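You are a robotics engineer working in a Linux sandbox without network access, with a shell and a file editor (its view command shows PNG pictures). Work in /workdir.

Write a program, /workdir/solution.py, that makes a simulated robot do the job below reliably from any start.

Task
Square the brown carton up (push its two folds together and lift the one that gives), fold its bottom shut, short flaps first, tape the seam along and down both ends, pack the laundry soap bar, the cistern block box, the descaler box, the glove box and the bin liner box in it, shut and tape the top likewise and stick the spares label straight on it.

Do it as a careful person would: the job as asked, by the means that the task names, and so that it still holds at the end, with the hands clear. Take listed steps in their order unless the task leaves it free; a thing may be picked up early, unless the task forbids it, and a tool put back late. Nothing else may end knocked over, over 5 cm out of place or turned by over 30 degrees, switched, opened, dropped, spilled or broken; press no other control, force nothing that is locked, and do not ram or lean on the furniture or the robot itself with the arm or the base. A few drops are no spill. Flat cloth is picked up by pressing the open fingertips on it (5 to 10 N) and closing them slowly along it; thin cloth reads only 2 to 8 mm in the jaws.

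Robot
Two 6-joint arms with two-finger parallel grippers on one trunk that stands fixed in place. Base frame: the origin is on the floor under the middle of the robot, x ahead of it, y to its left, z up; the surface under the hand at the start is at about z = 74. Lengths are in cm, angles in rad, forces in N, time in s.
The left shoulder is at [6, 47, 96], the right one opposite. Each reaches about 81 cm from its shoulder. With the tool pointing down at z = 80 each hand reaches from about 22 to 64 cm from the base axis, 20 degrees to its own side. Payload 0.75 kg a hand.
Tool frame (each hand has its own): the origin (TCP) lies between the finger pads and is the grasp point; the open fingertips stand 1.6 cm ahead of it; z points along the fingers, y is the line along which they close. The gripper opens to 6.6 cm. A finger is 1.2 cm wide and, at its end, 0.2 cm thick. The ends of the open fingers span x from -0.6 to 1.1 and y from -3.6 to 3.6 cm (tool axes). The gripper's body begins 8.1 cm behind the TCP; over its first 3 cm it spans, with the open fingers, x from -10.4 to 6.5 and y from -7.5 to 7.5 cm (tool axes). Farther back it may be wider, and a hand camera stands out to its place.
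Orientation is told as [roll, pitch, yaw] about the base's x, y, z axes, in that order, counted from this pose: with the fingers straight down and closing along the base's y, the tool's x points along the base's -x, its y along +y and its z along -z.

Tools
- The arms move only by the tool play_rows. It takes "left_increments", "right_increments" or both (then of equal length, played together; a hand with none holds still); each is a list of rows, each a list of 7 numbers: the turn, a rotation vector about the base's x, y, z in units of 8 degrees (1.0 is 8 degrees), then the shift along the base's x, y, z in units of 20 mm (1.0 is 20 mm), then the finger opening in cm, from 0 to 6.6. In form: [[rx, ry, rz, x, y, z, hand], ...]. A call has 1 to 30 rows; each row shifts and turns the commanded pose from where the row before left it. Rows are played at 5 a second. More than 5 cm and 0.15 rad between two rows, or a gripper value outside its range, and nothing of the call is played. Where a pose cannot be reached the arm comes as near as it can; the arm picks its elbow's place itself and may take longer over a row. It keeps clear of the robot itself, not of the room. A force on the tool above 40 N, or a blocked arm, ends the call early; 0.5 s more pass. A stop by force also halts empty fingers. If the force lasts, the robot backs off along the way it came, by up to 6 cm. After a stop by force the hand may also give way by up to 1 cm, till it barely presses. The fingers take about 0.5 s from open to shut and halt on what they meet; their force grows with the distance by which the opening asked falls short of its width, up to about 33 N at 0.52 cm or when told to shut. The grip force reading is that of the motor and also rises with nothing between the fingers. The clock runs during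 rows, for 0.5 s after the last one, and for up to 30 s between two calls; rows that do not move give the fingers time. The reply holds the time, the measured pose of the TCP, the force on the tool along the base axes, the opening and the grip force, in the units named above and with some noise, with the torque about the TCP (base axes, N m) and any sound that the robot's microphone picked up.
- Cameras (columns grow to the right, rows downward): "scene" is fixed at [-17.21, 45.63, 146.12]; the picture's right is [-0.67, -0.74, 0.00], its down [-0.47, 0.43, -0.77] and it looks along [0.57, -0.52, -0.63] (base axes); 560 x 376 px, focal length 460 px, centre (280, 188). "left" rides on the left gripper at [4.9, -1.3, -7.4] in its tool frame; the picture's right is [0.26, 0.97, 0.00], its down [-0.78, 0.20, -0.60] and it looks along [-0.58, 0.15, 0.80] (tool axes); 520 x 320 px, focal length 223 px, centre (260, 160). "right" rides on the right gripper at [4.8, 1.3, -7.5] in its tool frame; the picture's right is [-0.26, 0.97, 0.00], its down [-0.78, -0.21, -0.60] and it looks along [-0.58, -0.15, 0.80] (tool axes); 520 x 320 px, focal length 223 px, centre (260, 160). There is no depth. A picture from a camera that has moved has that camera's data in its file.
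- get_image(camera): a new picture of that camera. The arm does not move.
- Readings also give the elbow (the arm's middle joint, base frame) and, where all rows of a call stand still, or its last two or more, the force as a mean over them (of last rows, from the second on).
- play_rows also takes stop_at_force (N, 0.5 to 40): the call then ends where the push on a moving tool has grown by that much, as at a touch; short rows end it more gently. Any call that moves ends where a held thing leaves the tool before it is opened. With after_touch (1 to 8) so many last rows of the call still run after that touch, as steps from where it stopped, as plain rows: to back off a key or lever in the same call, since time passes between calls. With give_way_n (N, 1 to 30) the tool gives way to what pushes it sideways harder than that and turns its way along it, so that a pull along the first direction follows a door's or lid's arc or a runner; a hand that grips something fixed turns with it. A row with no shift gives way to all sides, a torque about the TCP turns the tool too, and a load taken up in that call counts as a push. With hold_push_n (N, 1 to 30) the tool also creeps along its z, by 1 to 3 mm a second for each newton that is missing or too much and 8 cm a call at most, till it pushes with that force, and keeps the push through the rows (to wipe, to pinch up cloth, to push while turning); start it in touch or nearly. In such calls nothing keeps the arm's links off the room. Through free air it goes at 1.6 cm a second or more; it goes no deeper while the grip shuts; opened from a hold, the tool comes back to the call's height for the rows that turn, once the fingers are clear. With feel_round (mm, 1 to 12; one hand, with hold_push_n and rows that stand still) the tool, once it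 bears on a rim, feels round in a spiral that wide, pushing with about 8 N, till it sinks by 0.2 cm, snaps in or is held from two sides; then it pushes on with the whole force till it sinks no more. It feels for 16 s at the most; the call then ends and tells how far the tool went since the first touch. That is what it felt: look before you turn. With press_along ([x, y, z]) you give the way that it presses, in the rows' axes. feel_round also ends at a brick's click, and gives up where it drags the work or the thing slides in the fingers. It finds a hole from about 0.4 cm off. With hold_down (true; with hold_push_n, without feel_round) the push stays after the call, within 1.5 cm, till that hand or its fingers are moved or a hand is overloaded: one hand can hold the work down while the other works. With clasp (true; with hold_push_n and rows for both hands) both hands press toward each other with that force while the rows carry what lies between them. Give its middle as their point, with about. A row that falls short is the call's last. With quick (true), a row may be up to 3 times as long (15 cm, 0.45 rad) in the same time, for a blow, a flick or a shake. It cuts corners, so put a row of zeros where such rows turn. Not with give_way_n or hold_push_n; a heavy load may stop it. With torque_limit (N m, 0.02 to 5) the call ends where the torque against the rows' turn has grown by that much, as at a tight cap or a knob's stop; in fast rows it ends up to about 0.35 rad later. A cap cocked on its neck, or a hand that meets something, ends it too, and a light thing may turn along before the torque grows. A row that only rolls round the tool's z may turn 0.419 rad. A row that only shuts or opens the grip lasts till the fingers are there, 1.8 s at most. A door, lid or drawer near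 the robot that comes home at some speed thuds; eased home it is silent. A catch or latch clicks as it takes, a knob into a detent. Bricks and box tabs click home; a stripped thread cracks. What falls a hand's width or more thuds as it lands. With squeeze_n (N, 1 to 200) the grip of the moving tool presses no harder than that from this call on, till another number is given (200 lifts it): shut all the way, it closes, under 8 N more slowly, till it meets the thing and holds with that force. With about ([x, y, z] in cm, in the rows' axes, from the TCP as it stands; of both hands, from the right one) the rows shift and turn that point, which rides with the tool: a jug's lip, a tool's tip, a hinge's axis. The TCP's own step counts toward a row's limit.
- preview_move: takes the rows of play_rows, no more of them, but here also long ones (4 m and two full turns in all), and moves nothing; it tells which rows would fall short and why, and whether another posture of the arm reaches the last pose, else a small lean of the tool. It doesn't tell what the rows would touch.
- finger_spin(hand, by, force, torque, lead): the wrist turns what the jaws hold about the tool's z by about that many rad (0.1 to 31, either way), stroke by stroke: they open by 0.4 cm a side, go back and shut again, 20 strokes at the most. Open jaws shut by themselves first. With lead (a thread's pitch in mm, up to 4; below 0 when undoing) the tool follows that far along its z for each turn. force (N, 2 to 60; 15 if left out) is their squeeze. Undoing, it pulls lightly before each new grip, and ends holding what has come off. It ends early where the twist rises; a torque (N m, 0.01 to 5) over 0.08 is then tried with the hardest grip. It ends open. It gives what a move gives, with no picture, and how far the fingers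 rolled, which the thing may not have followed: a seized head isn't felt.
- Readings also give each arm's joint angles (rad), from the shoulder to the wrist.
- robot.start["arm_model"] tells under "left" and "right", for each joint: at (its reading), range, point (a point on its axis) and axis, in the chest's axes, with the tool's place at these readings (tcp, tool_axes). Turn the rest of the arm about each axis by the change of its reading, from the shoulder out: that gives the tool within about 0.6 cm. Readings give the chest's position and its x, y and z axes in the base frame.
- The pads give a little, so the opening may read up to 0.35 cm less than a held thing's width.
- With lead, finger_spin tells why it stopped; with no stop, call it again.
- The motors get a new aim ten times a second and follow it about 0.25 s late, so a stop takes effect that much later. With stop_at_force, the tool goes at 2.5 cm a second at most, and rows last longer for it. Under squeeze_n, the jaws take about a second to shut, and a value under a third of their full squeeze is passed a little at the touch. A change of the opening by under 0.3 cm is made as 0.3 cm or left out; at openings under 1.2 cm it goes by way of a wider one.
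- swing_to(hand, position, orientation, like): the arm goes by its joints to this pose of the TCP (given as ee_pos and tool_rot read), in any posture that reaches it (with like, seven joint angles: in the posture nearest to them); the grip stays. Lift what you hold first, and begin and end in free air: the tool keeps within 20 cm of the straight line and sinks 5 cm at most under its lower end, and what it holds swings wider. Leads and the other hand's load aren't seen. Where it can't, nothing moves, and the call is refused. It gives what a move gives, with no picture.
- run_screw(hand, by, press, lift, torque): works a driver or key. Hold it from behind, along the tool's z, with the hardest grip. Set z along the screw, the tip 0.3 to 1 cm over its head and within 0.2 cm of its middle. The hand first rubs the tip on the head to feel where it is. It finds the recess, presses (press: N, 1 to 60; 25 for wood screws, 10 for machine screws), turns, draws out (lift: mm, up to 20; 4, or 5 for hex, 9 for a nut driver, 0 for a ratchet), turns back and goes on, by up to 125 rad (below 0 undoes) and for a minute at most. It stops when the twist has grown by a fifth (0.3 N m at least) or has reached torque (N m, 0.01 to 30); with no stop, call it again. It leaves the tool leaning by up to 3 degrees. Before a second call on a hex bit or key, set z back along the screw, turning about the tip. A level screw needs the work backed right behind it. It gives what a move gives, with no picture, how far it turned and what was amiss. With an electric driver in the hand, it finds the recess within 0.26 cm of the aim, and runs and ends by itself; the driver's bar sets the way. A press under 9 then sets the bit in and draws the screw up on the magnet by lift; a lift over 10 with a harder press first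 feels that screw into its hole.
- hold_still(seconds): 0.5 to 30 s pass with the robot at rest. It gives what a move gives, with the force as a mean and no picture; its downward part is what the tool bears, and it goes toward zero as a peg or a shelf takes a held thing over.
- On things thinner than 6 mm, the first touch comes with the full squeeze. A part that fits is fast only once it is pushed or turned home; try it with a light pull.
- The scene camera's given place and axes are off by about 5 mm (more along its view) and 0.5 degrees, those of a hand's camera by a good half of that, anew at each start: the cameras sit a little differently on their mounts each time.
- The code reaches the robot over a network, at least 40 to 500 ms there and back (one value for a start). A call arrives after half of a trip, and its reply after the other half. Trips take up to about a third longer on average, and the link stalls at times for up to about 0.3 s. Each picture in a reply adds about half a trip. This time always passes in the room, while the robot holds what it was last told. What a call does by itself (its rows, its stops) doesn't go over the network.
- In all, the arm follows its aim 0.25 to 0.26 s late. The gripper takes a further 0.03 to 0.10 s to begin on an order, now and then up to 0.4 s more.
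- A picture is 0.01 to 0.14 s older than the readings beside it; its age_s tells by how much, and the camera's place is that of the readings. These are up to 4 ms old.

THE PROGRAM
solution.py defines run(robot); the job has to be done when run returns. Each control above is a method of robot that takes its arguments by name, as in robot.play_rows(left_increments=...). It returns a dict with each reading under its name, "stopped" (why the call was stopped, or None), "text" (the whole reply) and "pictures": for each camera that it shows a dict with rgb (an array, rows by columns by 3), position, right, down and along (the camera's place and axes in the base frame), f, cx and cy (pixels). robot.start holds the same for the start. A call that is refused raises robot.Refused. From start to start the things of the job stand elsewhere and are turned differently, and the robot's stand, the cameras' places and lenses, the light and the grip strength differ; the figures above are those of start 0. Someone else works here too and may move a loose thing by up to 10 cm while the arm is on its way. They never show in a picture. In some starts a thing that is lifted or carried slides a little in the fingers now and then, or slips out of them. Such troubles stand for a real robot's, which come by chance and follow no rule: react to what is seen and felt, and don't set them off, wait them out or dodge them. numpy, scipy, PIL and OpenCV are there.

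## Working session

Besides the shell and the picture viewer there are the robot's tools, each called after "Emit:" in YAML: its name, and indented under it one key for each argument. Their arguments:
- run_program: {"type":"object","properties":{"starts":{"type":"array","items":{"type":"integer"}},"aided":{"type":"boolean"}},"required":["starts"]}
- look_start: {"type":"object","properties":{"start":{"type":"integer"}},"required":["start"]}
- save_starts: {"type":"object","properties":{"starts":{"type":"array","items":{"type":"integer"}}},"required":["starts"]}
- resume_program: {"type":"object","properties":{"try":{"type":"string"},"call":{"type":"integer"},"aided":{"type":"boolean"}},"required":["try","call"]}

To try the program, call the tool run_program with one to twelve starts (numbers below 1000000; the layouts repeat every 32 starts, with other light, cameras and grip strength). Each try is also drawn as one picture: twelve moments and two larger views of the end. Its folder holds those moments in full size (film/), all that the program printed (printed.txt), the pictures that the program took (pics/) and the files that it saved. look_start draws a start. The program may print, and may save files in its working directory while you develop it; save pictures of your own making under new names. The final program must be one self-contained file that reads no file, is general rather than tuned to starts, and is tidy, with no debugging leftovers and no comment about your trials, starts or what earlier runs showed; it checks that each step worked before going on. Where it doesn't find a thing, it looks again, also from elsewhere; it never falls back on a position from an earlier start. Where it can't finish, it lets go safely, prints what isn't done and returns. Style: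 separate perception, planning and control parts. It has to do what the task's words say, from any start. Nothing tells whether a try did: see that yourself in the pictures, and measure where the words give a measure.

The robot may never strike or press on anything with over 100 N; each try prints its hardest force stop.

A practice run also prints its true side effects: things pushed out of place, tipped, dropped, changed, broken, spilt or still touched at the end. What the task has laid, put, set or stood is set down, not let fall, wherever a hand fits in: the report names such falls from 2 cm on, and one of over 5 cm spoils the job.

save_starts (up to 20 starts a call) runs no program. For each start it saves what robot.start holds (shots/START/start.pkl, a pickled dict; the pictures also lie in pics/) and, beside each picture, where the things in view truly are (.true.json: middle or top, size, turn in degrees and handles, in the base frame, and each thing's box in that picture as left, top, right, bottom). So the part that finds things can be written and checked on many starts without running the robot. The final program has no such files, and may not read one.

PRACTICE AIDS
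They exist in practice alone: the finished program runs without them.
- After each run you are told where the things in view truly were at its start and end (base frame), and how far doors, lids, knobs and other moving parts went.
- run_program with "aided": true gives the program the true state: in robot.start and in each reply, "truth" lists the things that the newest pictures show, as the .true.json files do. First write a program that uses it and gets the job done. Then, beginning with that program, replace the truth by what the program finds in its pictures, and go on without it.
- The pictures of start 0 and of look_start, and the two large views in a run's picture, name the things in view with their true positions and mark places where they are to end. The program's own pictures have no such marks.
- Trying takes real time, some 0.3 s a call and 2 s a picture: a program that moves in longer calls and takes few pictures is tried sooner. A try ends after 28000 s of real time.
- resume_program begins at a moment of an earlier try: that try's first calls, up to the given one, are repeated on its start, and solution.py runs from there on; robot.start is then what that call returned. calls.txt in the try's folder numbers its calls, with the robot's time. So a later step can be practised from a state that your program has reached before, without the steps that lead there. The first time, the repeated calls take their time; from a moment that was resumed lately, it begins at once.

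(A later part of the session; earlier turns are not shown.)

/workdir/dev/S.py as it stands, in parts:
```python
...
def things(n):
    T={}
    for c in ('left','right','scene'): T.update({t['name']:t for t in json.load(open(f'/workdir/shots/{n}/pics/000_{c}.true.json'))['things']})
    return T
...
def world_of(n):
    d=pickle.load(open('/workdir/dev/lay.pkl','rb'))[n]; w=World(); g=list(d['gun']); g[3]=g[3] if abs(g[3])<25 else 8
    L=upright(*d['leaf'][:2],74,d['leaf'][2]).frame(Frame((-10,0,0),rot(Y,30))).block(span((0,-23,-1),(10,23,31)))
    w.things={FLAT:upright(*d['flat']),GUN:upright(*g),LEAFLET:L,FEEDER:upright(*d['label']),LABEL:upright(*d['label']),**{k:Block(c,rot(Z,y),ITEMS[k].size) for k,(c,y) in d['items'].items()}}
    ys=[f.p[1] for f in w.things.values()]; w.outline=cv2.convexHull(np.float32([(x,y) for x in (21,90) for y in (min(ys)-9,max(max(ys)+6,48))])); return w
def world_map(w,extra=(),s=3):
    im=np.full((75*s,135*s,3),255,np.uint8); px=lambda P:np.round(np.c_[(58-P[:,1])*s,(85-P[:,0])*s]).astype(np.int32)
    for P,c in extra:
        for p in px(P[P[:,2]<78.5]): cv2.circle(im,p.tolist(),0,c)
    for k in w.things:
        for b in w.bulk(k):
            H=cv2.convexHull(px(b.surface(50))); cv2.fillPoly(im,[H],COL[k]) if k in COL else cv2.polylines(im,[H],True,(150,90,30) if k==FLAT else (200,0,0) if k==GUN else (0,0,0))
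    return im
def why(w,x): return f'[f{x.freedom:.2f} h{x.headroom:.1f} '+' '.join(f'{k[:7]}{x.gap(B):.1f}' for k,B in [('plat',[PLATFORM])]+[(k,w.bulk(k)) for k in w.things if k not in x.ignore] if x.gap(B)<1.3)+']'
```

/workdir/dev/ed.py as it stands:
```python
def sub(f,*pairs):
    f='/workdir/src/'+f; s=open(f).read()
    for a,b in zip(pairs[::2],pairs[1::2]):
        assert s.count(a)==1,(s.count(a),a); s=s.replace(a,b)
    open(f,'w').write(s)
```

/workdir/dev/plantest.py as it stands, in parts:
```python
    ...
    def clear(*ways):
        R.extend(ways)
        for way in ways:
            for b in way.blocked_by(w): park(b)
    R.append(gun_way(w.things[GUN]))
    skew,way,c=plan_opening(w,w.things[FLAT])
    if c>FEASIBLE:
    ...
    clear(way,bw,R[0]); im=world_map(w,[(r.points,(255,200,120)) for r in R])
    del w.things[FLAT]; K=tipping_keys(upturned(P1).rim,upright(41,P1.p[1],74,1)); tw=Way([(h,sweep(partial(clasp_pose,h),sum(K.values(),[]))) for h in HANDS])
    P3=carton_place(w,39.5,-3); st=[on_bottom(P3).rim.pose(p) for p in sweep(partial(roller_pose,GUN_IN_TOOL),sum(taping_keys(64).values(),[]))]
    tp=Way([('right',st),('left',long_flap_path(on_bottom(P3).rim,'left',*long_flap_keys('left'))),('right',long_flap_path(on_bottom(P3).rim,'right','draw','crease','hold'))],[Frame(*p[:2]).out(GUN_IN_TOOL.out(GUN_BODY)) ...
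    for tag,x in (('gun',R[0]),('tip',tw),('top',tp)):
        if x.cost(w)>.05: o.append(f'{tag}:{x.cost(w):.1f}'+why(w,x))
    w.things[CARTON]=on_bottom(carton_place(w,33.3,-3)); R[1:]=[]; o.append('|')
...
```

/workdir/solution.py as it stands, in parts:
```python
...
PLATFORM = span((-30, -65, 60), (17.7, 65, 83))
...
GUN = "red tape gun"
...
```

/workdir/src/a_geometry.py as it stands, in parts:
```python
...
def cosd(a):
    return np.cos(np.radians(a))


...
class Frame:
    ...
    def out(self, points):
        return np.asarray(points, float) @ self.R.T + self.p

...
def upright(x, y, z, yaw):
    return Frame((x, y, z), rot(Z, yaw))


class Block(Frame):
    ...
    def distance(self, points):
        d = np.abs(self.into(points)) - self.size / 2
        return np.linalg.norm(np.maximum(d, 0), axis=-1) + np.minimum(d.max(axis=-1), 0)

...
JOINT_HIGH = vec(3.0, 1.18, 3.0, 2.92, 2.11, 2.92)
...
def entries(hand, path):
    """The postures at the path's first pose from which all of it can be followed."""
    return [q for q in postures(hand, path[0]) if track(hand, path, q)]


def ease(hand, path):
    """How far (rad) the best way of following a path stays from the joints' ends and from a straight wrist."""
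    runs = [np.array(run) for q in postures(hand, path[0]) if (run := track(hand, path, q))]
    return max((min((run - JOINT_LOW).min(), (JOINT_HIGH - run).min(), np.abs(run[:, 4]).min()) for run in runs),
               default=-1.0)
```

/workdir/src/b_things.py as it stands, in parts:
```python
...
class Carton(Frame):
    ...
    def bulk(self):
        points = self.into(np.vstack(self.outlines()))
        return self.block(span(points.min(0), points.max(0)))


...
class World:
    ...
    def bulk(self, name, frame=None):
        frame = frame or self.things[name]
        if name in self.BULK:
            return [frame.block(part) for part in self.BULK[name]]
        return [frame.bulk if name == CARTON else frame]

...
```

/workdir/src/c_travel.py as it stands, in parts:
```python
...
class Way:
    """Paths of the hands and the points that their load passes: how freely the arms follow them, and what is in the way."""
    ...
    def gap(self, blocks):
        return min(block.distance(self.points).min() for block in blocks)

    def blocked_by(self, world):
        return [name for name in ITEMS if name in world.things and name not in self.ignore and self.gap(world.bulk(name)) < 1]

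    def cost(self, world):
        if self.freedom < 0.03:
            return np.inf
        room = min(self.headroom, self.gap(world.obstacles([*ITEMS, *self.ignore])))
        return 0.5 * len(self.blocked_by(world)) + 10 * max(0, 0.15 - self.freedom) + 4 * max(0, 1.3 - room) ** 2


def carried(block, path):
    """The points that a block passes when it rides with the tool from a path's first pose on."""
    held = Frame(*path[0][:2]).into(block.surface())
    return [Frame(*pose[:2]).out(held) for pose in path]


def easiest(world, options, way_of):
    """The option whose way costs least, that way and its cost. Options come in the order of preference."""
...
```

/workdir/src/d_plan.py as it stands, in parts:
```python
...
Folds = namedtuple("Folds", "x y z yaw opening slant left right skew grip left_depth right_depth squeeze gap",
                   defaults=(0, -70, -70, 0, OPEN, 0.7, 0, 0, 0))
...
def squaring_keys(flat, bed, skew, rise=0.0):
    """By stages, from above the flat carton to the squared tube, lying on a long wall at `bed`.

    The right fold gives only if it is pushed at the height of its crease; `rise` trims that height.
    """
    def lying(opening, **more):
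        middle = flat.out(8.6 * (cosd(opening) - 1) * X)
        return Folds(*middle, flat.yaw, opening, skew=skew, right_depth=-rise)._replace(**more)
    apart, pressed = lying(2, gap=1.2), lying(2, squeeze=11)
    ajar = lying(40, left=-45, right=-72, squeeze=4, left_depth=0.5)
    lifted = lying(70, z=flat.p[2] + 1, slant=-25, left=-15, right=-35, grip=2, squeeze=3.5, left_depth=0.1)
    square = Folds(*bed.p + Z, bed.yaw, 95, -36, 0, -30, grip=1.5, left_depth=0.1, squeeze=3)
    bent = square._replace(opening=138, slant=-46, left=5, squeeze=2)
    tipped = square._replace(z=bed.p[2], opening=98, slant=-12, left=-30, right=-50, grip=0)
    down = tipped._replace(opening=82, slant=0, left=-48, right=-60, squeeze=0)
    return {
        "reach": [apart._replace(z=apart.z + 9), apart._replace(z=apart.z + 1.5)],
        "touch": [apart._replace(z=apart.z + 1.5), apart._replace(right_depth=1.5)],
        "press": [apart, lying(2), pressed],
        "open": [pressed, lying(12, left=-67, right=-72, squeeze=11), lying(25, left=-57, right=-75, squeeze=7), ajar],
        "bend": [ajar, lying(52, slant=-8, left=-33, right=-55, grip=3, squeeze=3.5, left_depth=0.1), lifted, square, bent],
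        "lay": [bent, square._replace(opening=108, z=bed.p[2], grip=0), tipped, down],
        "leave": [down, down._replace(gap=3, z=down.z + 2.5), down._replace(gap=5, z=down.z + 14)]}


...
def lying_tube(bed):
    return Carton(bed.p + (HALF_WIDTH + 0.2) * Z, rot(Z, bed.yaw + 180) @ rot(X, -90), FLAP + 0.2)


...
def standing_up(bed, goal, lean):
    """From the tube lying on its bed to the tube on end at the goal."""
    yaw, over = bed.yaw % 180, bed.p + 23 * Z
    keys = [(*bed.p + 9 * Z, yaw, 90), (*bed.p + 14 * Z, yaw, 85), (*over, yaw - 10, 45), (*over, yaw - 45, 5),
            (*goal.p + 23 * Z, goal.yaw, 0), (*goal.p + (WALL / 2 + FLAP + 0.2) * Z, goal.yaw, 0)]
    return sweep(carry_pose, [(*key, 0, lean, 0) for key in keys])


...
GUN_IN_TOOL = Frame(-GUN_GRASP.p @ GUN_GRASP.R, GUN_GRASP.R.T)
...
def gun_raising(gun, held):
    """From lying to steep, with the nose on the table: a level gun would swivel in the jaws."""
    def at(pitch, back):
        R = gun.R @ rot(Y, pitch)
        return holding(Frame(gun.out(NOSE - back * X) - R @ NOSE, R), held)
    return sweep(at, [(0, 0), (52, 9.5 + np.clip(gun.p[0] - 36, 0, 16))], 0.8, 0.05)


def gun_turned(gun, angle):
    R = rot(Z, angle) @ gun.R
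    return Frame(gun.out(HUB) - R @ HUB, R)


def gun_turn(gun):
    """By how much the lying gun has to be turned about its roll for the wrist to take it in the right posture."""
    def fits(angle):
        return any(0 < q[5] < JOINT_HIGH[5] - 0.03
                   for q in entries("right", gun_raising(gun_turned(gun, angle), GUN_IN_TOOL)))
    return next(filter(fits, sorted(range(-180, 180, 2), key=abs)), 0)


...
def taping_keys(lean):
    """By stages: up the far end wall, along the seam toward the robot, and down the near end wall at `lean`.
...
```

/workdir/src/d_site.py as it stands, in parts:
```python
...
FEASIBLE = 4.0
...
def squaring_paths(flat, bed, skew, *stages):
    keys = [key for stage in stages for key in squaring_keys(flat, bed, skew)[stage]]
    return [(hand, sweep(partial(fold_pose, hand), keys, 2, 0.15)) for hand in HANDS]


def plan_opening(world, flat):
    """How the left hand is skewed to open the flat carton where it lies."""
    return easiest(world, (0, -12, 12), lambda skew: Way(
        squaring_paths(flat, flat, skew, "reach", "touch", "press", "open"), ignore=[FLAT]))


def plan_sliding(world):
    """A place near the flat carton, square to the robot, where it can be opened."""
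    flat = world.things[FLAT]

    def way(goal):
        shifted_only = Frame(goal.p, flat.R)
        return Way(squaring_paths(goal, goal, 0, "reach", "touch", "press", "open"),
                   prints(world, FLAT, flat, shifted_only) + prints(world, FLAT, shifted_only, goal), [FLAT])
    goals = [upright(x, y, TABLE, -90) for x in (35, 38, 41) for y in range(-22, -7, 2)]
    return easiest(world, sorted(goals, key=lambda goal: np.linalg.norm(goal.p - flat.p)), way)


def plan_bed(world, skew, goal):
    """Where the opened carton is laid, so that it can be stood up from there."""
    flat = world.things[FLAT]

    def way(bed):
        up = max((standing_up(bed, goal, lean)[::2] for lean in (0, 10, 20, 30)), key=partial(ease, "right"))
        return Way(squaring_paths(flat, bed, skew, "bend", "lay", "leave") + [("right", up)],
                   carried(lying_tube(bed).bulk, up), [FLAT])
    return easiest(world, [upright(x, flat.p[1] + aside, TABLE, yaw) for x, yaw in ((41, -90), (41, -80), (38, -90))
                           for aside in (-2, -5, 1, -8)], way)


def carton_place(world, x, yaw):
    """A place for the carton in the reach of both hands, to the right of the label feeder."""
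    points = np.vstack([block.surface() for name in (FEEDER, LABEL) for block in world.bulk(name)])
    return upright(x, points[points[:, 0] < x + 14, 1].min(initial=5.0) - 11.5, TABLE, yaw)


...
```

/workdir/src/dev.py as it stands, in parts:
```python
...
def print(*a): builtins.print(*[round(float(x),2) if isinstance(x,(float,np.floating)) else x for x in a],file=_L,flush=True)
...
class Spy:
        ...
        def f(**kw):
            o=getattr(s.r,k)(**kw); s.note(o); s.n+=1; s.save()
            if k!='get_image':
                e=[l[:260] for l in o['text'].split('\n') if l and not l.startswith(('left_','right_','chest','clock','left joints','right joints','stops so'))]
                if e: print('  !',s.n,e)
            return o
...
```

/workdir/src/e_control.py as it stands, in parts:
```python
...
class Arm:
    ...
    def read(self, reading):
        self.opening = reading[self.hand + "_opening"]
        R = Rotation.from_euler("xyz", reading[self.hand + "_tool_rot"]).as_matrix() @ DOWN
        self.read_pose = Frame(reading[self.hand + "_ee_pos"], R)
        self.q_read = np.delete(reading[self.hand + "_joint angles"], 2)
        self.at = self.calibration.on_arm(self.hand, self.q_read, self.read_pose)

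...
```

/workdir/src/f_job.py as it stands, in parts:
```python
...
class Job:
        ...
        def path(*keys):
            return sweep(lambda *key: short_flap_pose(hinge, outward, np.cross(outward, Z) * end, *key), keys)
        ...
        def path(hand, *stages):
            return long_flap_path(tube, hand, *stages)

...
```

```bash
cd /workdir; export OMP_NUM_THREADS=1 OPENBLAS_NUM_THREADS=1; PYTHONPATH=dev python3 - <<'E'
from ed import sub
sub('d_site.py','''for x, yaw in ((41, -90), (41, -80), (38, -90))
                           for aside in (-2, -5, 1, -8)], way)''','''
                           for x, yaw, aside in product((41, 38, 35), (-90, -80, -70), (-2, -5, 1))], way)''')
sub('d_site.py','TABLE, yaw) \n','TABLE, yaw)\n')
sub('d_plan.py','JOINT_HIGH[5] - 0.03','JOINT_HIGH[5] - 0.04')
s=open('dev/plantest.py').read()
s=s.replace("carton_place(w,39.5,-3)","carton_place(w,41,-3)").replace("taping_keys(64)","taping_keys(62)")
s=s.replace("if x.cost(w)>.05: o","if x.cost(w)>.05+1.2*(tag=='gun'): o")
open('dev/plantest.py','w').write(s)
E
(python3 dev/plantest.py $(seq 0 15) > /tmp/p1.txt 2>&1 &) ; python3 dev/plantest.py $(seq 16 31) > /tmp/p2.txt 2>&1; sleep 10; cat /tmp/p1.txt /tmp/p2.txt
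```

```text
0 t1 sk0 0.0 bed(41,-15,-90) 0.0 y-6 glo>14 gun:inf[f0.02 h9.2 ] top:0.8[f0.34 h9.6 leaflet0.8] | bin(0, 15)>5
1 t3 sk12 0.0 bed(41,-21,-90) 0.0 y-6 lau>28 bin>7 top:0.8[f0.34 h9.6 leaflet0.8] |
2 t2 sk12 0.0 bed(41,-13,-90) 0.0 y-6 lau(-2, 30)>16 gun:inf[f0.01 h9.2 ] |
3 t3 sk-12 0.0 bed(41,-14,-90) 31.6 y-6[f0.31 h2.3 label f-1.5 label-0.2 laundry-0.8] lau>11 gun:inf[f0.00 h9.2 ] top:0.5[f0.34 h9.6 leaflet1.0] | cis>2
4 t3 slide(47.9)[f0.04 h3.2 label f-2.1 glove b-0.5] [ 38. -18.] 1.0[f0.34 h3.7 glove b-1.3 bin lin-1.3] glo>10 bin>30 sk0 0.0 bed(41,-20,-90) 10.7 y-6[f0.20 h2.3 label f-0.3 label-0.1] top:0.8[f0.34 h9.6 leaflet0.8] | lau>0
5 t2 sk0 0.0 bed(41,-2,-90) 0.0 y-6 lau>8 gun:inf[f0.01 h9.2 ] |
6 t2 sk12 0.0 bed(41,-13,-90) 0.0 y-6 lau>7 gun:inf[f0.02 h9.2 ] | bin(2, -15)!2.9[f0.15 h10.4 tape gu0.4]>3
7 t3 sk12 0.9 bed(41,-15,-90) 6.7 y-6[f0.31 h2.3 label f0.3 label0.0 laundry1.2] glo>11 top:0.8[f0.34 h9.6 leaflet0.8] | des>1
8 t2 sk0 0.0 bed(35,-19,-90) 0.0 y-6 lau>22 glo>11 |
9 t3 sk-12 0.0 bed(35,-18,-90) 0.6 y-6 glo>12 gun:inf[f0.01 h9.2 ] top:0.8[f0.34 h9.6 leaflet0.8] | des(-2, 0)>1
10 t2 sk0 0.1 bed(41,-23,-80) 1.9 y-6[f0.21 h2.3 label f1.2 label0.6 cistern0.6] bin(-2, 15)!4.9[f0.34 h8.6 tape gu0.2]>18 cis>24 | des>1
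11 t4 slide(5.6)[f0.44 h3.7 label0.2 cistern0.4 glove b1.3 bin lin-0.3] [ 35. -14.] 1.2[f0.47 h3.7 tape gu1.2 label f1.1 cistern1.1 glove b0.9 bin lin-1.3] glo>29 bin>24 sk0 0.2 bed(41,-16,-90) 7.6 y-6[f0.28 h2.3 label f0.5 label-0.1 cistern0.6] cis>3 gun:inf[f-1.00 h9.2 plat0.8] top:0.8[f0.34 h9.6 leaflet0.8] |
12 t4 slide(4.1)[f0.34 h3.2 label0.4 laundry-1.6 glove b-1.9] [ 35. -16.] 1.0[f0.44 h3.7 laundry-1.6 cistern1.2 glove b-1.9] lau>19 glo>8 sk0 0.0 bed(38,-21,-90) 0.0 y-6 cis>11 top:7.7[f0.34 h9.6 leaflet-0.1] |
13 t3 sk0 0.0 bed(41,-11,-90) 0.0 y-6 lau>17 glo>12 gun:inf[f0.02 h9.2 ] | des>1
14 t3 sk12 0.0 bed(41,-15,-90) 0.0 y-6 lau>10 glo>7 gun:inf[f0.00 h9.2 ] |
15 t3 sk-12 0.0 bed(41,-19,-90) 0.0 y-6 des>9 bin>9 |
16 t3 slide(inf)[f-1.00 h3.7 label f-2.3 label-0.1 glove b-1.6] [ 41. -22.] 1.5[f0.16 h3.7 laundry-1.6 glove b-1.4 bin lin0.6] lau>19 glo>10 bin(-2, 30)!0.1[f0.23 h6.3 tape gu1.2]>38 sk0 0.0 bed(41,-24,-80) 0.0 y-6 des>7 |
17 t4 slide(22.8)[f0.28 h3.2 label f-1.1 label1.0 bin lin-1.4] [ 35. -18.] 1.0[f0.39 h3.7 glove b-1.3 bin lin-1.3] glo>31 bin>17 sk0 0.0 bed(41,-20,-90) 0.1 y-6 lau>24 gun:inf[f0.03 h9.2 ] top:1.5[f0.34 h9.6 leaflet0.7] | des>0
18 t3 sk0 0.0 bed(41,-10,-90) 0.0 y-6 lau>17 glo>6 bin(-2, 30)!0.2[f0.23 h6.3 tape gu1.1]>26 gun:inf[f0.01 h9.2 ] |
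19 t2 sk12 0.0 bed(41,-20,-90) 0.0 y-6 lau>18 bin(-2, 15)!2.2[f0.40 h8.6 tape gu0.6]>4 |
20 t3 sk-12 0.0 bed(41,-11,-90) 6.0 y-6[f0.37 h2.3 label f0.5 label0.1] glo>5 gun:inf[f0.02 h9.2 ] |
21 t1 sk0 0.0 bed(41,-14,-90) 0.0 y-6 glo>7 gun:inf[f0.02 h9.2 ] top:0.8[f0.34 h9.6 leaflet0.8] | des>1
22 t3 sk0 0.0 bed(41,-5,-90) 0.0 y-6 lau>19 glo>8 gun:inf[f0.03 h9.2 ] top:0.8[f0.34 h9.6 leaflet0.8] |
23 t3 slide(18.2)[f0.31 h3.2 label f-0.8 label-0.2 glove b0.2] [ 38. -14.] 0.5[f0.43 h3.7 laundry-1.1] lau>9 sk0 0.0 bed(41,-19,-80) 0.0 y-6 des>7 top:0.8[f0.34 h9.6 leaflet0.8] |
24 t1 sk12 0.0 bed(41,-16,-90) 0.0 y-6 bin>7 top:0.8[f0.34 h9.6 leaflet0.8] | des(-2, 15)!0.1[f0.38 h8.2 plat1.1]>2
25 t3 slide(inf)[f-1.00 h3.7 plat-3.0 leaflet-4.9] [ 35. -16.] 1.5[f0.44 h3.7 laundry-1.6 glove b-0.3 bin lin-1.3] lau(2, 0)>22 glo>24 bin>17 sk0 0.0 bed(41,-18,-80) 0.0 y-6 cis>2 gun:inf[f0.03 h9.2 ] |
26 t2 sk0 0.0 bed(41,-22,-80) 0.0 y-6 lau>27 glo>4 top:0.8[f0.34 h9.6 leaflet0.8] | cis(-2, 15)!5.3[f0.37 h7.6 plat0.1]>3
27 t3 sk12 0.0 bed(41,-10,-90) 6.0 y-6[f0.38 h2.3 label0.1 cistern0.1] cis>16 glo>11 gun:inf[f0.02 h9.2 ] | des>1 bin(-2, 0)>2
28 t2 sk12 0.0 bed(41,-23,-80) 0.0 y-6 bin>7 lau>6 top:0.8[f0.34 h9.6 leaflet0.8] | cis(-2, 0)>1
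29 t5 sk0 0.0 bed(41,-18,-90) 0.0 y-6 lau>17 bin>23 top:0.3[f0.34 h9.6 leaflet1.0] |
30 t3 sk12 0.0 bed(41,-25,-80) 6.7 y-6[f0.15 h2.3 label0.0 laundry-0.6] lau>23 bin(-2, 15)!3.3[f0.27 h8.6 tape gu0.4]>17 |
31 t2 slide(11.3)[f0.16 h3.2 label f-0.3 label-0.1 bin lin-0.5] [ 41. -22.] 5.0[f0.16 h3.7 leaflet0.2 label f1.1 label0.5 glove b-1.3 bin lin1.2] glo>11 sk12 0.0 bed(38,-24,-90) 0.0 y-8 | lau(-2, 30)!45.6[f0.59 h5.7 plat-2.1 carton-0.9]>25 des>1
```

```bash
cd /workdir; export OMP_NUM_THREADS=1 OPENBLAS_NUM_THREADS=1; cat > /tmp/t.py <<'E'
exec(open('/workdir/dev/S.py').read())
for n,sk in ((3,-12),(3,0),(7,12),(20,0),(27,12)):
    w=world_of(n); f=w.things[FLAT]; goal=carton_place(w,35,1); B=w.bulk(FEEDER)+w.bulk(LABEL); print(n,f.p,w.things[LABEL].p,w.things[LABEL].yaw)
    for x,yaw in ((41,-90),(38,-90),(35,-90),(35,-80),(33,-90)):
        bed=upright(x,f.p[1]-2,74,yaw); o=[]
        for st in ('bend','lay','leave'):
            a=Way(squaring_paths(f,bed,sk,st)); o.append(f'{st} f{a.freedom:.2f} {a.gap(B):.1f}')
        for lean in (0,15,30):
            up=standing_up(bed,goal,lean)[::2]; a=Way([('right',up)]); o.append(f'up{lean} f{a.freedom:.2f} {a.gap([PLATFORM]):.1f}')
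        L=np.vstack(carried(lying_tube(bed).bulk,up)); o.append(f'tube {min(b.distance(L).min() for b in B):.1f} {PLATFORM.distance(L).min():.1f}')
        print('  ',x,yaw,*o,sep=' | ')
E
python3 /tmp/t.py
```

```text
3 [ 46.04 -11.54  74.  ] [49.8 27.4 81.5] 6.000000000000001
   | 41 | -90 | bend f0.31 -1.5 | lay f0.33 3.5 | leave f0.33 6.2 | up0 f0.16 2.0 | up15 f0.60 1.8 | up30 f0.46 2.2 | tube 18.4 4.8
   | 38 | -90 | bend f0.31 -1.5 | lay f0.38 4.7 | leave f0.38 7.7 | up0 f0.26 1.2 | up15 f0.60 1.2 | up30 f0.44 1.2 | tube 18.4 4.1
   | 35 | -90 | bend f0.31 -1.5 | lay f0.42 7.0 | leave f0.42 7.7 | up0 f0.31 1.2 | up15 f0.60 1.2 | up30 f0.43 1.2 | tube 18.4 1.9
   | 35 | -80 | bend f0.31 -1.5 | lay f0.31 8.5 | leave f0.31 8.5 | up0 f0.30 1.2 | up15 f0.43 1.2 | up30 f0.27 1.2 | tube 18.1 0.5
   | 33 | -90 | bend f0.31 -1.5 | lay f0.44 8.1 | leave f0.44 8.1 | up0 f0.33 1.2 | up15 f0.58 1.2 | up30 f0.43 1.2 | tube 18.4 -0.1
3 [ 46.04 -11.54  74.  ] [49.8 27.4 81.5] 6.000000000000001
   | 41 | -90 | bend f0.39 -0.1 | lay f0.33 3.5 | leave f0.33 6.2 | up0 f0.16 2.0 | up15 f0.60 1.8 | up30 f0.46 2.2 | tube 18.4 4.8
   | 38 | -90 | bend f0.41 -0.1 | lay f0.38 4.7 | leave f0.38 7.7 | up0 f0.26 1.2 | up15 f0.60 1.2 | up30 f0.44 1.2 | tube 18.4 4.1
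   | 35 | -90 | bend f0.41 -0.1 | lay f0.42 7.0 | leave f0.42 7.7 | up0 f0.31 1.2 | up15 f0.60 1.2 | up30 f0.43 1.2 | tube 18.4 1.9
   | 35 | -80 | bend f0.31 -0.1 | lay f0.31 8.5 | leave f0.31 8.5 | up0 f0.30 1.2 | up15 f0.43 1.2 | up30 f0.27 1.2 | tube 18.1 0.5
   | 33 | -90 | bend f0.41 -0.1 | lay f0.44 8.1 | leave f0.44 8.1 | up0 f0.33 1.2 | up15 f0.58 1.2 | up30 f0.43 1.2 | tube 18.4 -0.1
7 [ 34.63 -12.71  74.  ] [47.4 21.3 81.5] -24.000000000000004
   | 41 | -90 | bend f0.37 0.0 | lay f0.31 3.1 | leave f0.31 1.6 | up0 f0.20 2.0 | up15 f0.59 1.8 | up30 f0.42 2.2 | tube 11.1 4.8
   | 38 | -90 | bend f0.42 0.0 | lay f0.36 3.5 | leave f0.36 2.8 | up0 f0.28 1.2 | up15 f0.58 1.2 | up30 f0.40 1.2 | tube 11.1 4.1
   | 35 | -90 | bend f0.47 0.0 | lay f0.40 4.2 | leave f0.40 3.8 | up0 f0.32 1.2 | up15 f0.58 1.2 | up30 f0.39 1.2 | tube 11.1 1.9
   | 35 | -80 | bend f0.48 0.0 | lay f0.29 4.8 | leave f0.29 4.2 | up0 f0.31 1.2 | up15 f0.39 1.2 | up30 f0.23 1.2 | tube 11.1 0.5
   | 33 | -90 | bend f0.48 0.0 | lay f0.43 4.9 | leave f0.43 4.4 | up0 f0.33 1.2 | up15 f0.57 1.2 | up30 f0.39 1.2 | tube 11.1 -0.1
20 [33.39 -8.76 74.  ] [50.6 23.2 81.5] 32.0
   | 41 | -90 | bend f0.43 1.4 | lay f0.37 3.2 | leave f0.37 2.2 | up0 f-1.00 2.0 | up15 f0.59 1.8 | up30 f0.56 2.2 | tube 13.2 4.8
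   | 38 | -90 | bend f0.48 1.4 | lay f0.42 3.4 | leave f0.42 2.4 | up0 f0.17 1.2 | up15 f0.61 1.2 | up30 f0.54 1.2 | tube 13.5 4.1
   | 35 | -90 | bend f0.50 1.4 | lay f0.46 3.7 | leave f0.46 2.8 | up0 f0.25 1.2 | up15 f0.61 1.2 | up30 f0.53 1.2 | tube 13.8 1.9
   | 35 | -80 | bend f0.42 1.4 | lay f0.34 5.9 | leave f0.34 5.4 | up0 f0.25 1.2 | up15 f0.53 1.2 | up30 f0.36 1.2 | tube 13.2 0.5
   | 33 | -90 | bend f0.50 1.4 | lay f0.46 4.8 | leave f0.46 4.0 | up0 f0.28 1.2 | up15 f0.59 1.2 | up30 f0.53 1.2 | tube 13.9 -0.1
27 [41.48 -8.34 74.  ] [44.9 27.8 81.5] 17.000000000000004
   | 41 | -90 | bend f0.43 0.1 | lay f0.38 3.5 | leave f0.38 2.0 | up0 f-1.00 2.0 | up15 f0.58 1.8 | up30 f0.57 2.2 | tube 17.0 4.8
   | 38 | -90 | bend f0.43 0.1 | lay f0.43 3.5 | leave f0.43 3.3 | up0 f0.16 1.2 | up15 f0.61 1.2 | up30 f0.55 1.2 | tube 16.9 4.1
   | 35 | -90 | bend f0.43 0.1 | lay f0.47 3.6 | leave f0.47 4.5 | up0 f0.24 1.2 | up15 f0.61 1.2 | up30 f0.54 1.2 | tube 17.0 1.9
   | 35 | -80 | bend f0.43 0.1 | lay f0.35 5.0 | leave f0.35 4.3 | up0 f0.24 1.2 | up15 f0.54 1.2 | up30 f0.38 1.2 | tube 16.5 0.5
   | 33 | -90 | bend f0.43 0.1 | lay f0.47 4.5 | leave f0.47 5.3 | up0 f0.27 1.2 | up15 f0.59 1.2 | up30 f0.55 1.2 | tube 17.1 -0.1
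```

```bash
cd /workdir; export OMP_NUM_THREADS=1 OPENBLAS_NUM_THREADS=1; PYTHONPATH=dev python3 - <<'E'
from ed import sub
sub('d_plan.py','''    lifted = lying(70, z=flat.p[2] + 1, slant=-25, left=-15, right=-35, grip=2, squeeze=3.5, left_depth=0.1)
    square = Folds(*bed.p + Z, bed.yaw, 95, -36, 0, -30, grip=1.5, left_depth=0.1, squeeze=3)
''','''    caught = lying(52, slant=-8, left=-33, right=-55, grip=3, squeeze=3.5, left_depth=0.1)
    raised = caught._replace(z=caught.z + 1, opening=58, slant=-14, left=-30, right=-48, grip=2)
    lifted = Folds(*bed.p + Z, bed.yaw, 70, -25, -15, -35, grip=2, left_depth=0.1, squeeze=3.5)
    square = lifted._replace(opening=95, slant=-36, left=0, right=-30, grip=1.5, squeeze=3)
''','''[ajar, lying(52, slant=-8, left=-33, right=-55, grip=3, squeeze=3.5, left_depth=0.1), lifted, square, bent]''','''[ajar, caught, raised, lifted, square, bent]''')
s=open('src/d_site.py').read()
a=s.index('def plan_opening'); b=s.index('def plan_sliding'); c=s.index('def plan_bed'); d=s.index('def carton_place')
s=s[:a]+'''def standing_way(bed, goal):
    return max((standing_up(bed, goal, lean) for lean in (0, 15, 30)), key=lambda path: min(0.3, ease("right", path[::3])))


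def plan_squaring(world, goal):
    """Where the opened carton is laid to be stood up from there, and how the left hand is skewed to open it."""
    flat = world.things[FLAT]

    def way(option):
        up = standing_way(option[0], goal)[::2]
        return Way(squaring_paths(flat, *option, *squaring_keys(flat, *option)) + [("right", up)],
                   carried(lying_tube(option[0]).bulk, up), [FLAT])
    return easiest(world, [(upright(x, flat.p[1] + aside, TABLE, yaw), skew) for yaw, aside, x, skew
                           in product((-90, -80), (-2, -5, 1), (41, 38, 35), (0, 12, -12))], way)


'''+s[b:c]+s[d:]
open('src/d_site.py','w').write(s)
sub('d_plan.py','''        return any(0 < q[5] < JOINT_HIGH[5] - 0.04
                   for q in entries("right", gun_raising(gun_turned(gun, angle), GUN_IN_TOOL)))''','''        path = gun_raising(gun_turned(gun, angle), GUN_IN_TOOL)[::3]
        return any(q[5] > 0 for q in entries("right", path)) and ease("right", path) > 0.04''')
s=open('dev/plantest.py').read()
a=s.index('    skew,way,c=plan_opening(w,w.things[FLAT])'); b=s.index('    del w.things[FLAT]')
s=s[:a]+'''    P1=carton_place(w,35,1); (bed,skew),way,c=plan_squaring(w,P1)
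    if c>FEASIBLE:
        g,sw,c2=plan_sliding(w); o.append(f'slide({c:.1f}){why(w,way)} {g.p[:2]} {c2:.1f}'); clear(sw); w.things[FLAT]=g; (bed,skew),way,c=plan_squaring(w,P1); R.pop()
    c-=.5*len(way.blocked_by(w)); o.append(f'sk{skew} bed({bed.p[0]:.0f},{bed.p[1]:.0f},{bed.yaw:.0f}) {c:.1f}'+(why(w,way) if c>.6 else '')+f' gt{gun_turn(w.things[GUN])}')
    clear(way,R[0]); im=world_map(w,[(r.points,(255,200,120)) for r in R])
'''+s[b:]
open('dev/plantest.py','w').write(s)
E
(python3 dev/plantest.py $(seq 0 15) > /tmp/p1.txt 2>&1 &) ; python3 dev/plantest.py $(seq 16 31) > /tmp/p2.txt 2>&1; sleep 15; cat /tmp/p1.txt /tmp/p2.txt | sed 's/top:0.[0-9]\[[^]]*\]//'
```

```text
0 t6 sk0 bed(35,-12,-90) 0.0 gt10 glo>14  | bin(0, 15)>5
1 t6 sk12 bed(38,-18,-90) 0.0 gt0 lau>28 bin>7  |
2 t6 sk12 bed(41,-13,-90) 0.0 gt10 lau(-2, 30)>16 |
3 t12 slide(4.9)[f0.32 h2.3 label0.2 laundry-1.4] [ 35. -20.] 3.5 glo>20 sk0 bed(41,-22,-90) 0.0 gt16 lau>13  | cis>2
4 t13 slide(88.5)[f0.04 h2.3 label f-3.4 label0.4 glove b-0.5] [ 38. -18.] 1.0 glo>10 bin>30 sk12 bed(41,-20,-90) 1.9[f0.20 h2.3 label f0.7 label0.6] gt0  | lau>0
5 t6 sk0 bed(41,-2,-90) 0.0 gt20 lau>8 |
6 t6 sk12 bed(41,-13,-90) 0.0 gt8 lau>7 | bin(2, -15)!2.9[f0.15 h10.4 tape gu0.4]>3
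7 t7 slide(8.8)[f0.31 h2.3 label f0.3 label-0.1 laundry1.1 glove b-1.6] [ 35. -12.] 1.5 lau>20 glo>6 bin>5 sk0 bed(38,-14,-90) 0.0 gt0  | des>1
8 t5 sk0 bed(35,-19,-90) 0.0 gt0 lau>22 glo>11 |
9 t4 sk-12 bed(35,-18,-90) 0.6 gt6 glo>12  | des(-2, 0)>1
10 t5 sk0 bed(35,-26,-90) 1.9[f0.16 h2.3 plat1.2 label f1.2 label0.6 cistern0.6 bin lin0.2] gt0 cis>24 bin(-2, 15)!4.9[f0.34 h8.6 tape gu0.2]>18 | des>1
11 t11 slide(5.8)[f0.34 h2.3 plat1.2 label0.2 cistern0.4 glove b1.3 bin lin-0.3] [ 35. -14.] 1.2 glo>29 bin>27 sk0 bed(41,-16,-90) 8.1[f0.28 h2.3 tape gu1.2 label f0.1 label-0.1 cistern0.6] gt14 cis>3  |
12 t11 slide(8.7)[f0.24 h2.3 leaflet0.7 label f0.9 label-0.1 laundry-1.6 glove b-1.9] [ 35. -16.] 1.0 lau>19 glo>8 sk0 bed(35,-18,-90) 0.0 gt0 cis>11 top:7.7[f0.34 h9.6 leaflet-0.1] |
13 t6 sk0 bed(41,-11,-90) 0.0 gt30 lau>16 glo>12 | des>1
14 t6 sk12 bed(41,-15,-90) 0.0 gt20 lau>10 glo>6 |
15 t4 sk-12 bed(38,-16,-90) 0.0 gt0 des>8 bin>9 |
16 t10 slide(inf)[f-1.00 h2.3 label f-3.6 label-0.1 laundry-0.9 glove b-1.6] [ 41. -22.] 1.5 lau>19 glo>10 bin(-2, 30)!0.1[f0.23 h6.3 tape gu1.2]>38 sk0 bed(38,-24,-90) 0.0 gt0 des>7 |
17 t12 slide(35.2)[f0.28 h2.3 label f-1.6 label-0.1 bin lin-1.4] [ 35. -18.] 1.0 glo>31 bin>17 sk0 bed(41,-20,-90) 0.0 gt10 lau>24 top:1.5[f0.34 h9.6 leaflet0.7] | des>0
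18 t6 sk0 bed(41,-10,-90) 0.0 gt14 lau>17 glo>6 bin(-2, 30)!0.2[f0.23 h6.3 tape gu1.1]>26 |
19 t5 sk12 bed(38,-23,-90) 0.0 gt0 lau>18 bin(-2, 15)!2.2[f0.40 h8.6 tape gu0.6]>4 |
20 t6 sk12 bed(41,-11,-90) 0.0 gt20 lau>14 glo>5 |
21 t6 sk0 bed(41,-14,-90) 0.0 gt8 glo>7  | des>1
22 t6 sk0 bed(38,-5,-90) 0.0 gt22 lau>19 glo>8  |
23 t11 slide(30.4)[f0.22 h2.3 label f-1.4 label-0.2 glove b0.2] [ 38. -14.] 0.5 lau>9 sk0 bed(38,-19,-90) 0.0 gt0 des>7  |
24 t6 sk12 bed(38,-13,-90) 0.0 gt0 bin>7  | des(-2, 15)!0.1[f0.38 h8.2 plat1.1]>2
25 t9 slide(inf)[f-1.00 h2.3 plat-3.0 leaflet-5.0 label f-0.9 label-0.2] [ 35. -16.] 1.5 lau(2, 0)>22 glo>24 bin>17 sk0 bed(38,-18,-90) 0.0 gt4 cis>2 |
26 t6 sk0 bed(38,-22,-90) 0.0 gt0 lau>27 glo>4  | cis(-2, 15)!5.3[f0.37 h7.6 plat0.1]>3
27 t12 slide(5.0)[f0.22 h2.3 plat1.2 label0.3 cistern0.1 glove b-0.3] [ 38. -10.] 0.5 glo>16 sk12 bed(38,-12,-90) 0.0 gt6 cis>16 | des>1 bin(-2, 0)>2
28 t6 sk12 bed(38,-23,-90) 0.0 gt0 lau>6 bin>7  | cis(-2, 0)>1
29 t6 sk0 bed(41,-18,-90) 0.0 gt0 lau>17 bin>23  |
30 t9 slide(5.1)[f0.15 h2.3 plat1.2 tape gu1.3 label0.3 laundry-0.6 bin lin-1.9] [ 41. -22.] 1.5 lau>23 glo>33 bin(-2, 15)!3.3[f0.27 h8.6 tape gu0.4]>14 sk12 bed(38,-24,-90) 0.0 gt0 cis>20 |
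31 t6 slide(11.3)[f0.16 h2.3 plat1.2 label f-0.3 label-0.1 laundry1.3 bin lin-0.5] [ 41. -22.] 5.0 glo>11 sk12 bed(38,-24,-90) 0.0 gt0 | lau(-2, 30)!45.6[f0.59 h5.7 plat-2.1 carton-0.9]>25 des>1
```

```bash
cd /workdir; export OMP_NUM_THREADS=1 OPENBLAS_NUM_THREADS=1; PYTHONPATH=dev python3 - <<'E'
from ed import sub
sub('d_plan.py','''    def lying(opening, **more):
        middle = flat.out(8.6 * (cosd(opening) - 1) * X)''','''    def lying(opening, shift=0.0, **more):
        middle = flat.out((8.6 * (cosd(opening) - 1) + shift) * X)''',
'lying(40, left=-45,','lying(40, 2, left=-48,',
'''    caught = lying(52, slant=-8, left=-33, right=-55, grip=3, squeeze=3.5, left_depth=0.1)
    raised = caught._replace(z=caught.z + 1, opening=58, slant=-14, left=-30, right=-48, grip=2)
''','''    caught = lying(52, 6, slant=-8, left=-36, right=-55, grip=3, squeeze=3.5, left_depth=0.1)
    raised = caught._replace(z=caught.z + 1, opening=58, slant=-14, left=-33, right=-48, grip=2)
''')
E
(python3 dev/plantest.py $(seq 0 15) > /tmp/p1.txt 2>&1 &) ; python3 dev/plantest.py $(seq 16 31) > /tmp/p2.txt 2>&1; sleep 15; cat /tmp/p1.txt /tmp/p2.txt | sed 's/top:0.[0-9]\[[^]]*\]//; s/|.*//'
```

```text
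0 t5 sk0 bed(35,-12,-90) 0.0 gt10 glo>14  
1 t6 sk12 bed(38,-18,-90) 0.0 gt0 lau>28 bin>7  
2 t6 sk12 bed(41,-13,-90) 0.0 gt10 lau(-2, 30)>16 
3 t6 sk0 bed(41,-14,-90) 0.0 gt16 lau>11  
4 t7 slide(28.8)[f0.04 h2.3 label f-1.3 label1.1 glove b-0.5] [ 38. -18.] 1.0 glo>10 bin>30 sk0 bed(41,-20,-90) 0.0 gt0  
5 t6 sk0 bed(41,-2,-90) 0.0 gt20 lau>8 
6 t6 sk12 bed(41,-13,-90) 0.0 gt8 lau>5 
7 t6 sk12 bed(41,-15,-90) 0.5 gt0 lau>20 glo>11  
8 t5 sk0 bed(35,-19,-90) 0.0 gt0 lau>22 glo>11 
9 t4 sk-12 bed(35,-18,-90) 0.6 gt6 glo>12  
10 t5 sk0 bed(38,-23,-90) 0.0 gt0 bin(-2, 15)!4.9[f0.34 h8.6 tape gu0.2]>18 
11 t11 slide(5.6)[f0.34 h2.3 label f0.6 label0.2 cistern0.9 glove b1.3 bin lin-0.3] [ 35. -12.] 0.7 bin>12 sk0 bed(35,-14,-90) 0.2 gt14  
12 t7 slide(4.1)[f0.24 h2.3 leaflet0.7 label f0.9 label0.4 laundry-1.2 glove b-1.9] [ 35. -16.] 1.0 lau>19 glo>8 sk0 bed(35,-18,-90) 0.0 gt0 top:7.7[f0.34 h9.6 leaflet-0.1] 
13 t5 sk0 bed(41,-11,-90) 0.0 gt30 lau>13 glo>12 
14 t5 sk12 bed(41,-15,-90) 0.0 gt20 lau>7 glo>6 
15 t4 sk0 bed(38,-16,-90) 0.0 gt0 bin>9 
16 t5 slide(inf)[f-1.00 h2.3 label f-1.7 label-0.1 laundry-0.9 glove b-1.6] [ 41. -22.] 1.5 lau>19 glo>10 bin(-2, 30)!0.1[f0.23 h6.3 tape gu1.2]>38 sk0 bed(38,-24,-90) 0.0 gt0 
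17 t7 slide(13.2)[f0.28 h2.3 label f-0.5 bin lin-1.4] [ 35. -16.] 1.0 glo>31 bin>16 sk0 bed(41,-18,-90) 0.0 gt10 top:1.5[f0.34 h9.6 leaflet0.7] 
18 t6 sk0 bed(41,-10,-90) 0.0 gt14 lau>17 glo>6 bin(-2, 30)!0.2[f0.23 h6.3 tape gu1.1]>26 
19 t5 sk12 bed(38,-23,-90) 0.0 gt0 lau>18 bin(-2, 15)!2.2[f0.40 h8.6 tape gu0.6]>4 
20 t6 sk-12 bed(41,-11,-90) 0.0 gt20 glo>5 
21 t6 sk0 bed(41,-14,-90) 0.0 gt8 glo>7  
22 t6 sk0 bed(38,-5,-90) 0.0 gt22 lau>19 glo>8  
23 t7 slide(14.4)[f0.22 h2.3 label f-0.6 label-0.2 glove b0.2] [ 38. -14.] 0.5 lau>9 sk0 bed(38,-19,-90) 0.0 gt0  
24 t6 sk12 bed(38,-13,-90) 0.0 gt0 bin>7  
25 t10 slide(inf)[f-1.00 h2.3 plat-3.0 leaflet-3.4 label f-0.9 label-0.2] [ 35. -22.] 1.2 glo>26 FAIL bin liner box sk0 bed(38,-24,-90) 0.2 gt4 bin>17 
26 t6 sk0 bed(38,-22,-90) 0.0 gt0 lau>27 glo>4  
27 t6 sk12 bed(41,-10,-90) 0.0 gt6 glo>11 
28 t6 sk12 bed(38,-23,-90) 0.0 gt0 bin>7  
29 t5 sk0 bed(41,-18,-90) 0.0 gt0 lau>17 bin>23  
30 t3 sk12 bed(35,-25,-90) 0.0 gt0 lau>23 bin(-2, 15)!3.3[f0.27 h8.6 tape gu0.4]>17 
31 t4 sk0 bed(38,-24,-90) 0.0 gt0 bin>7 
```

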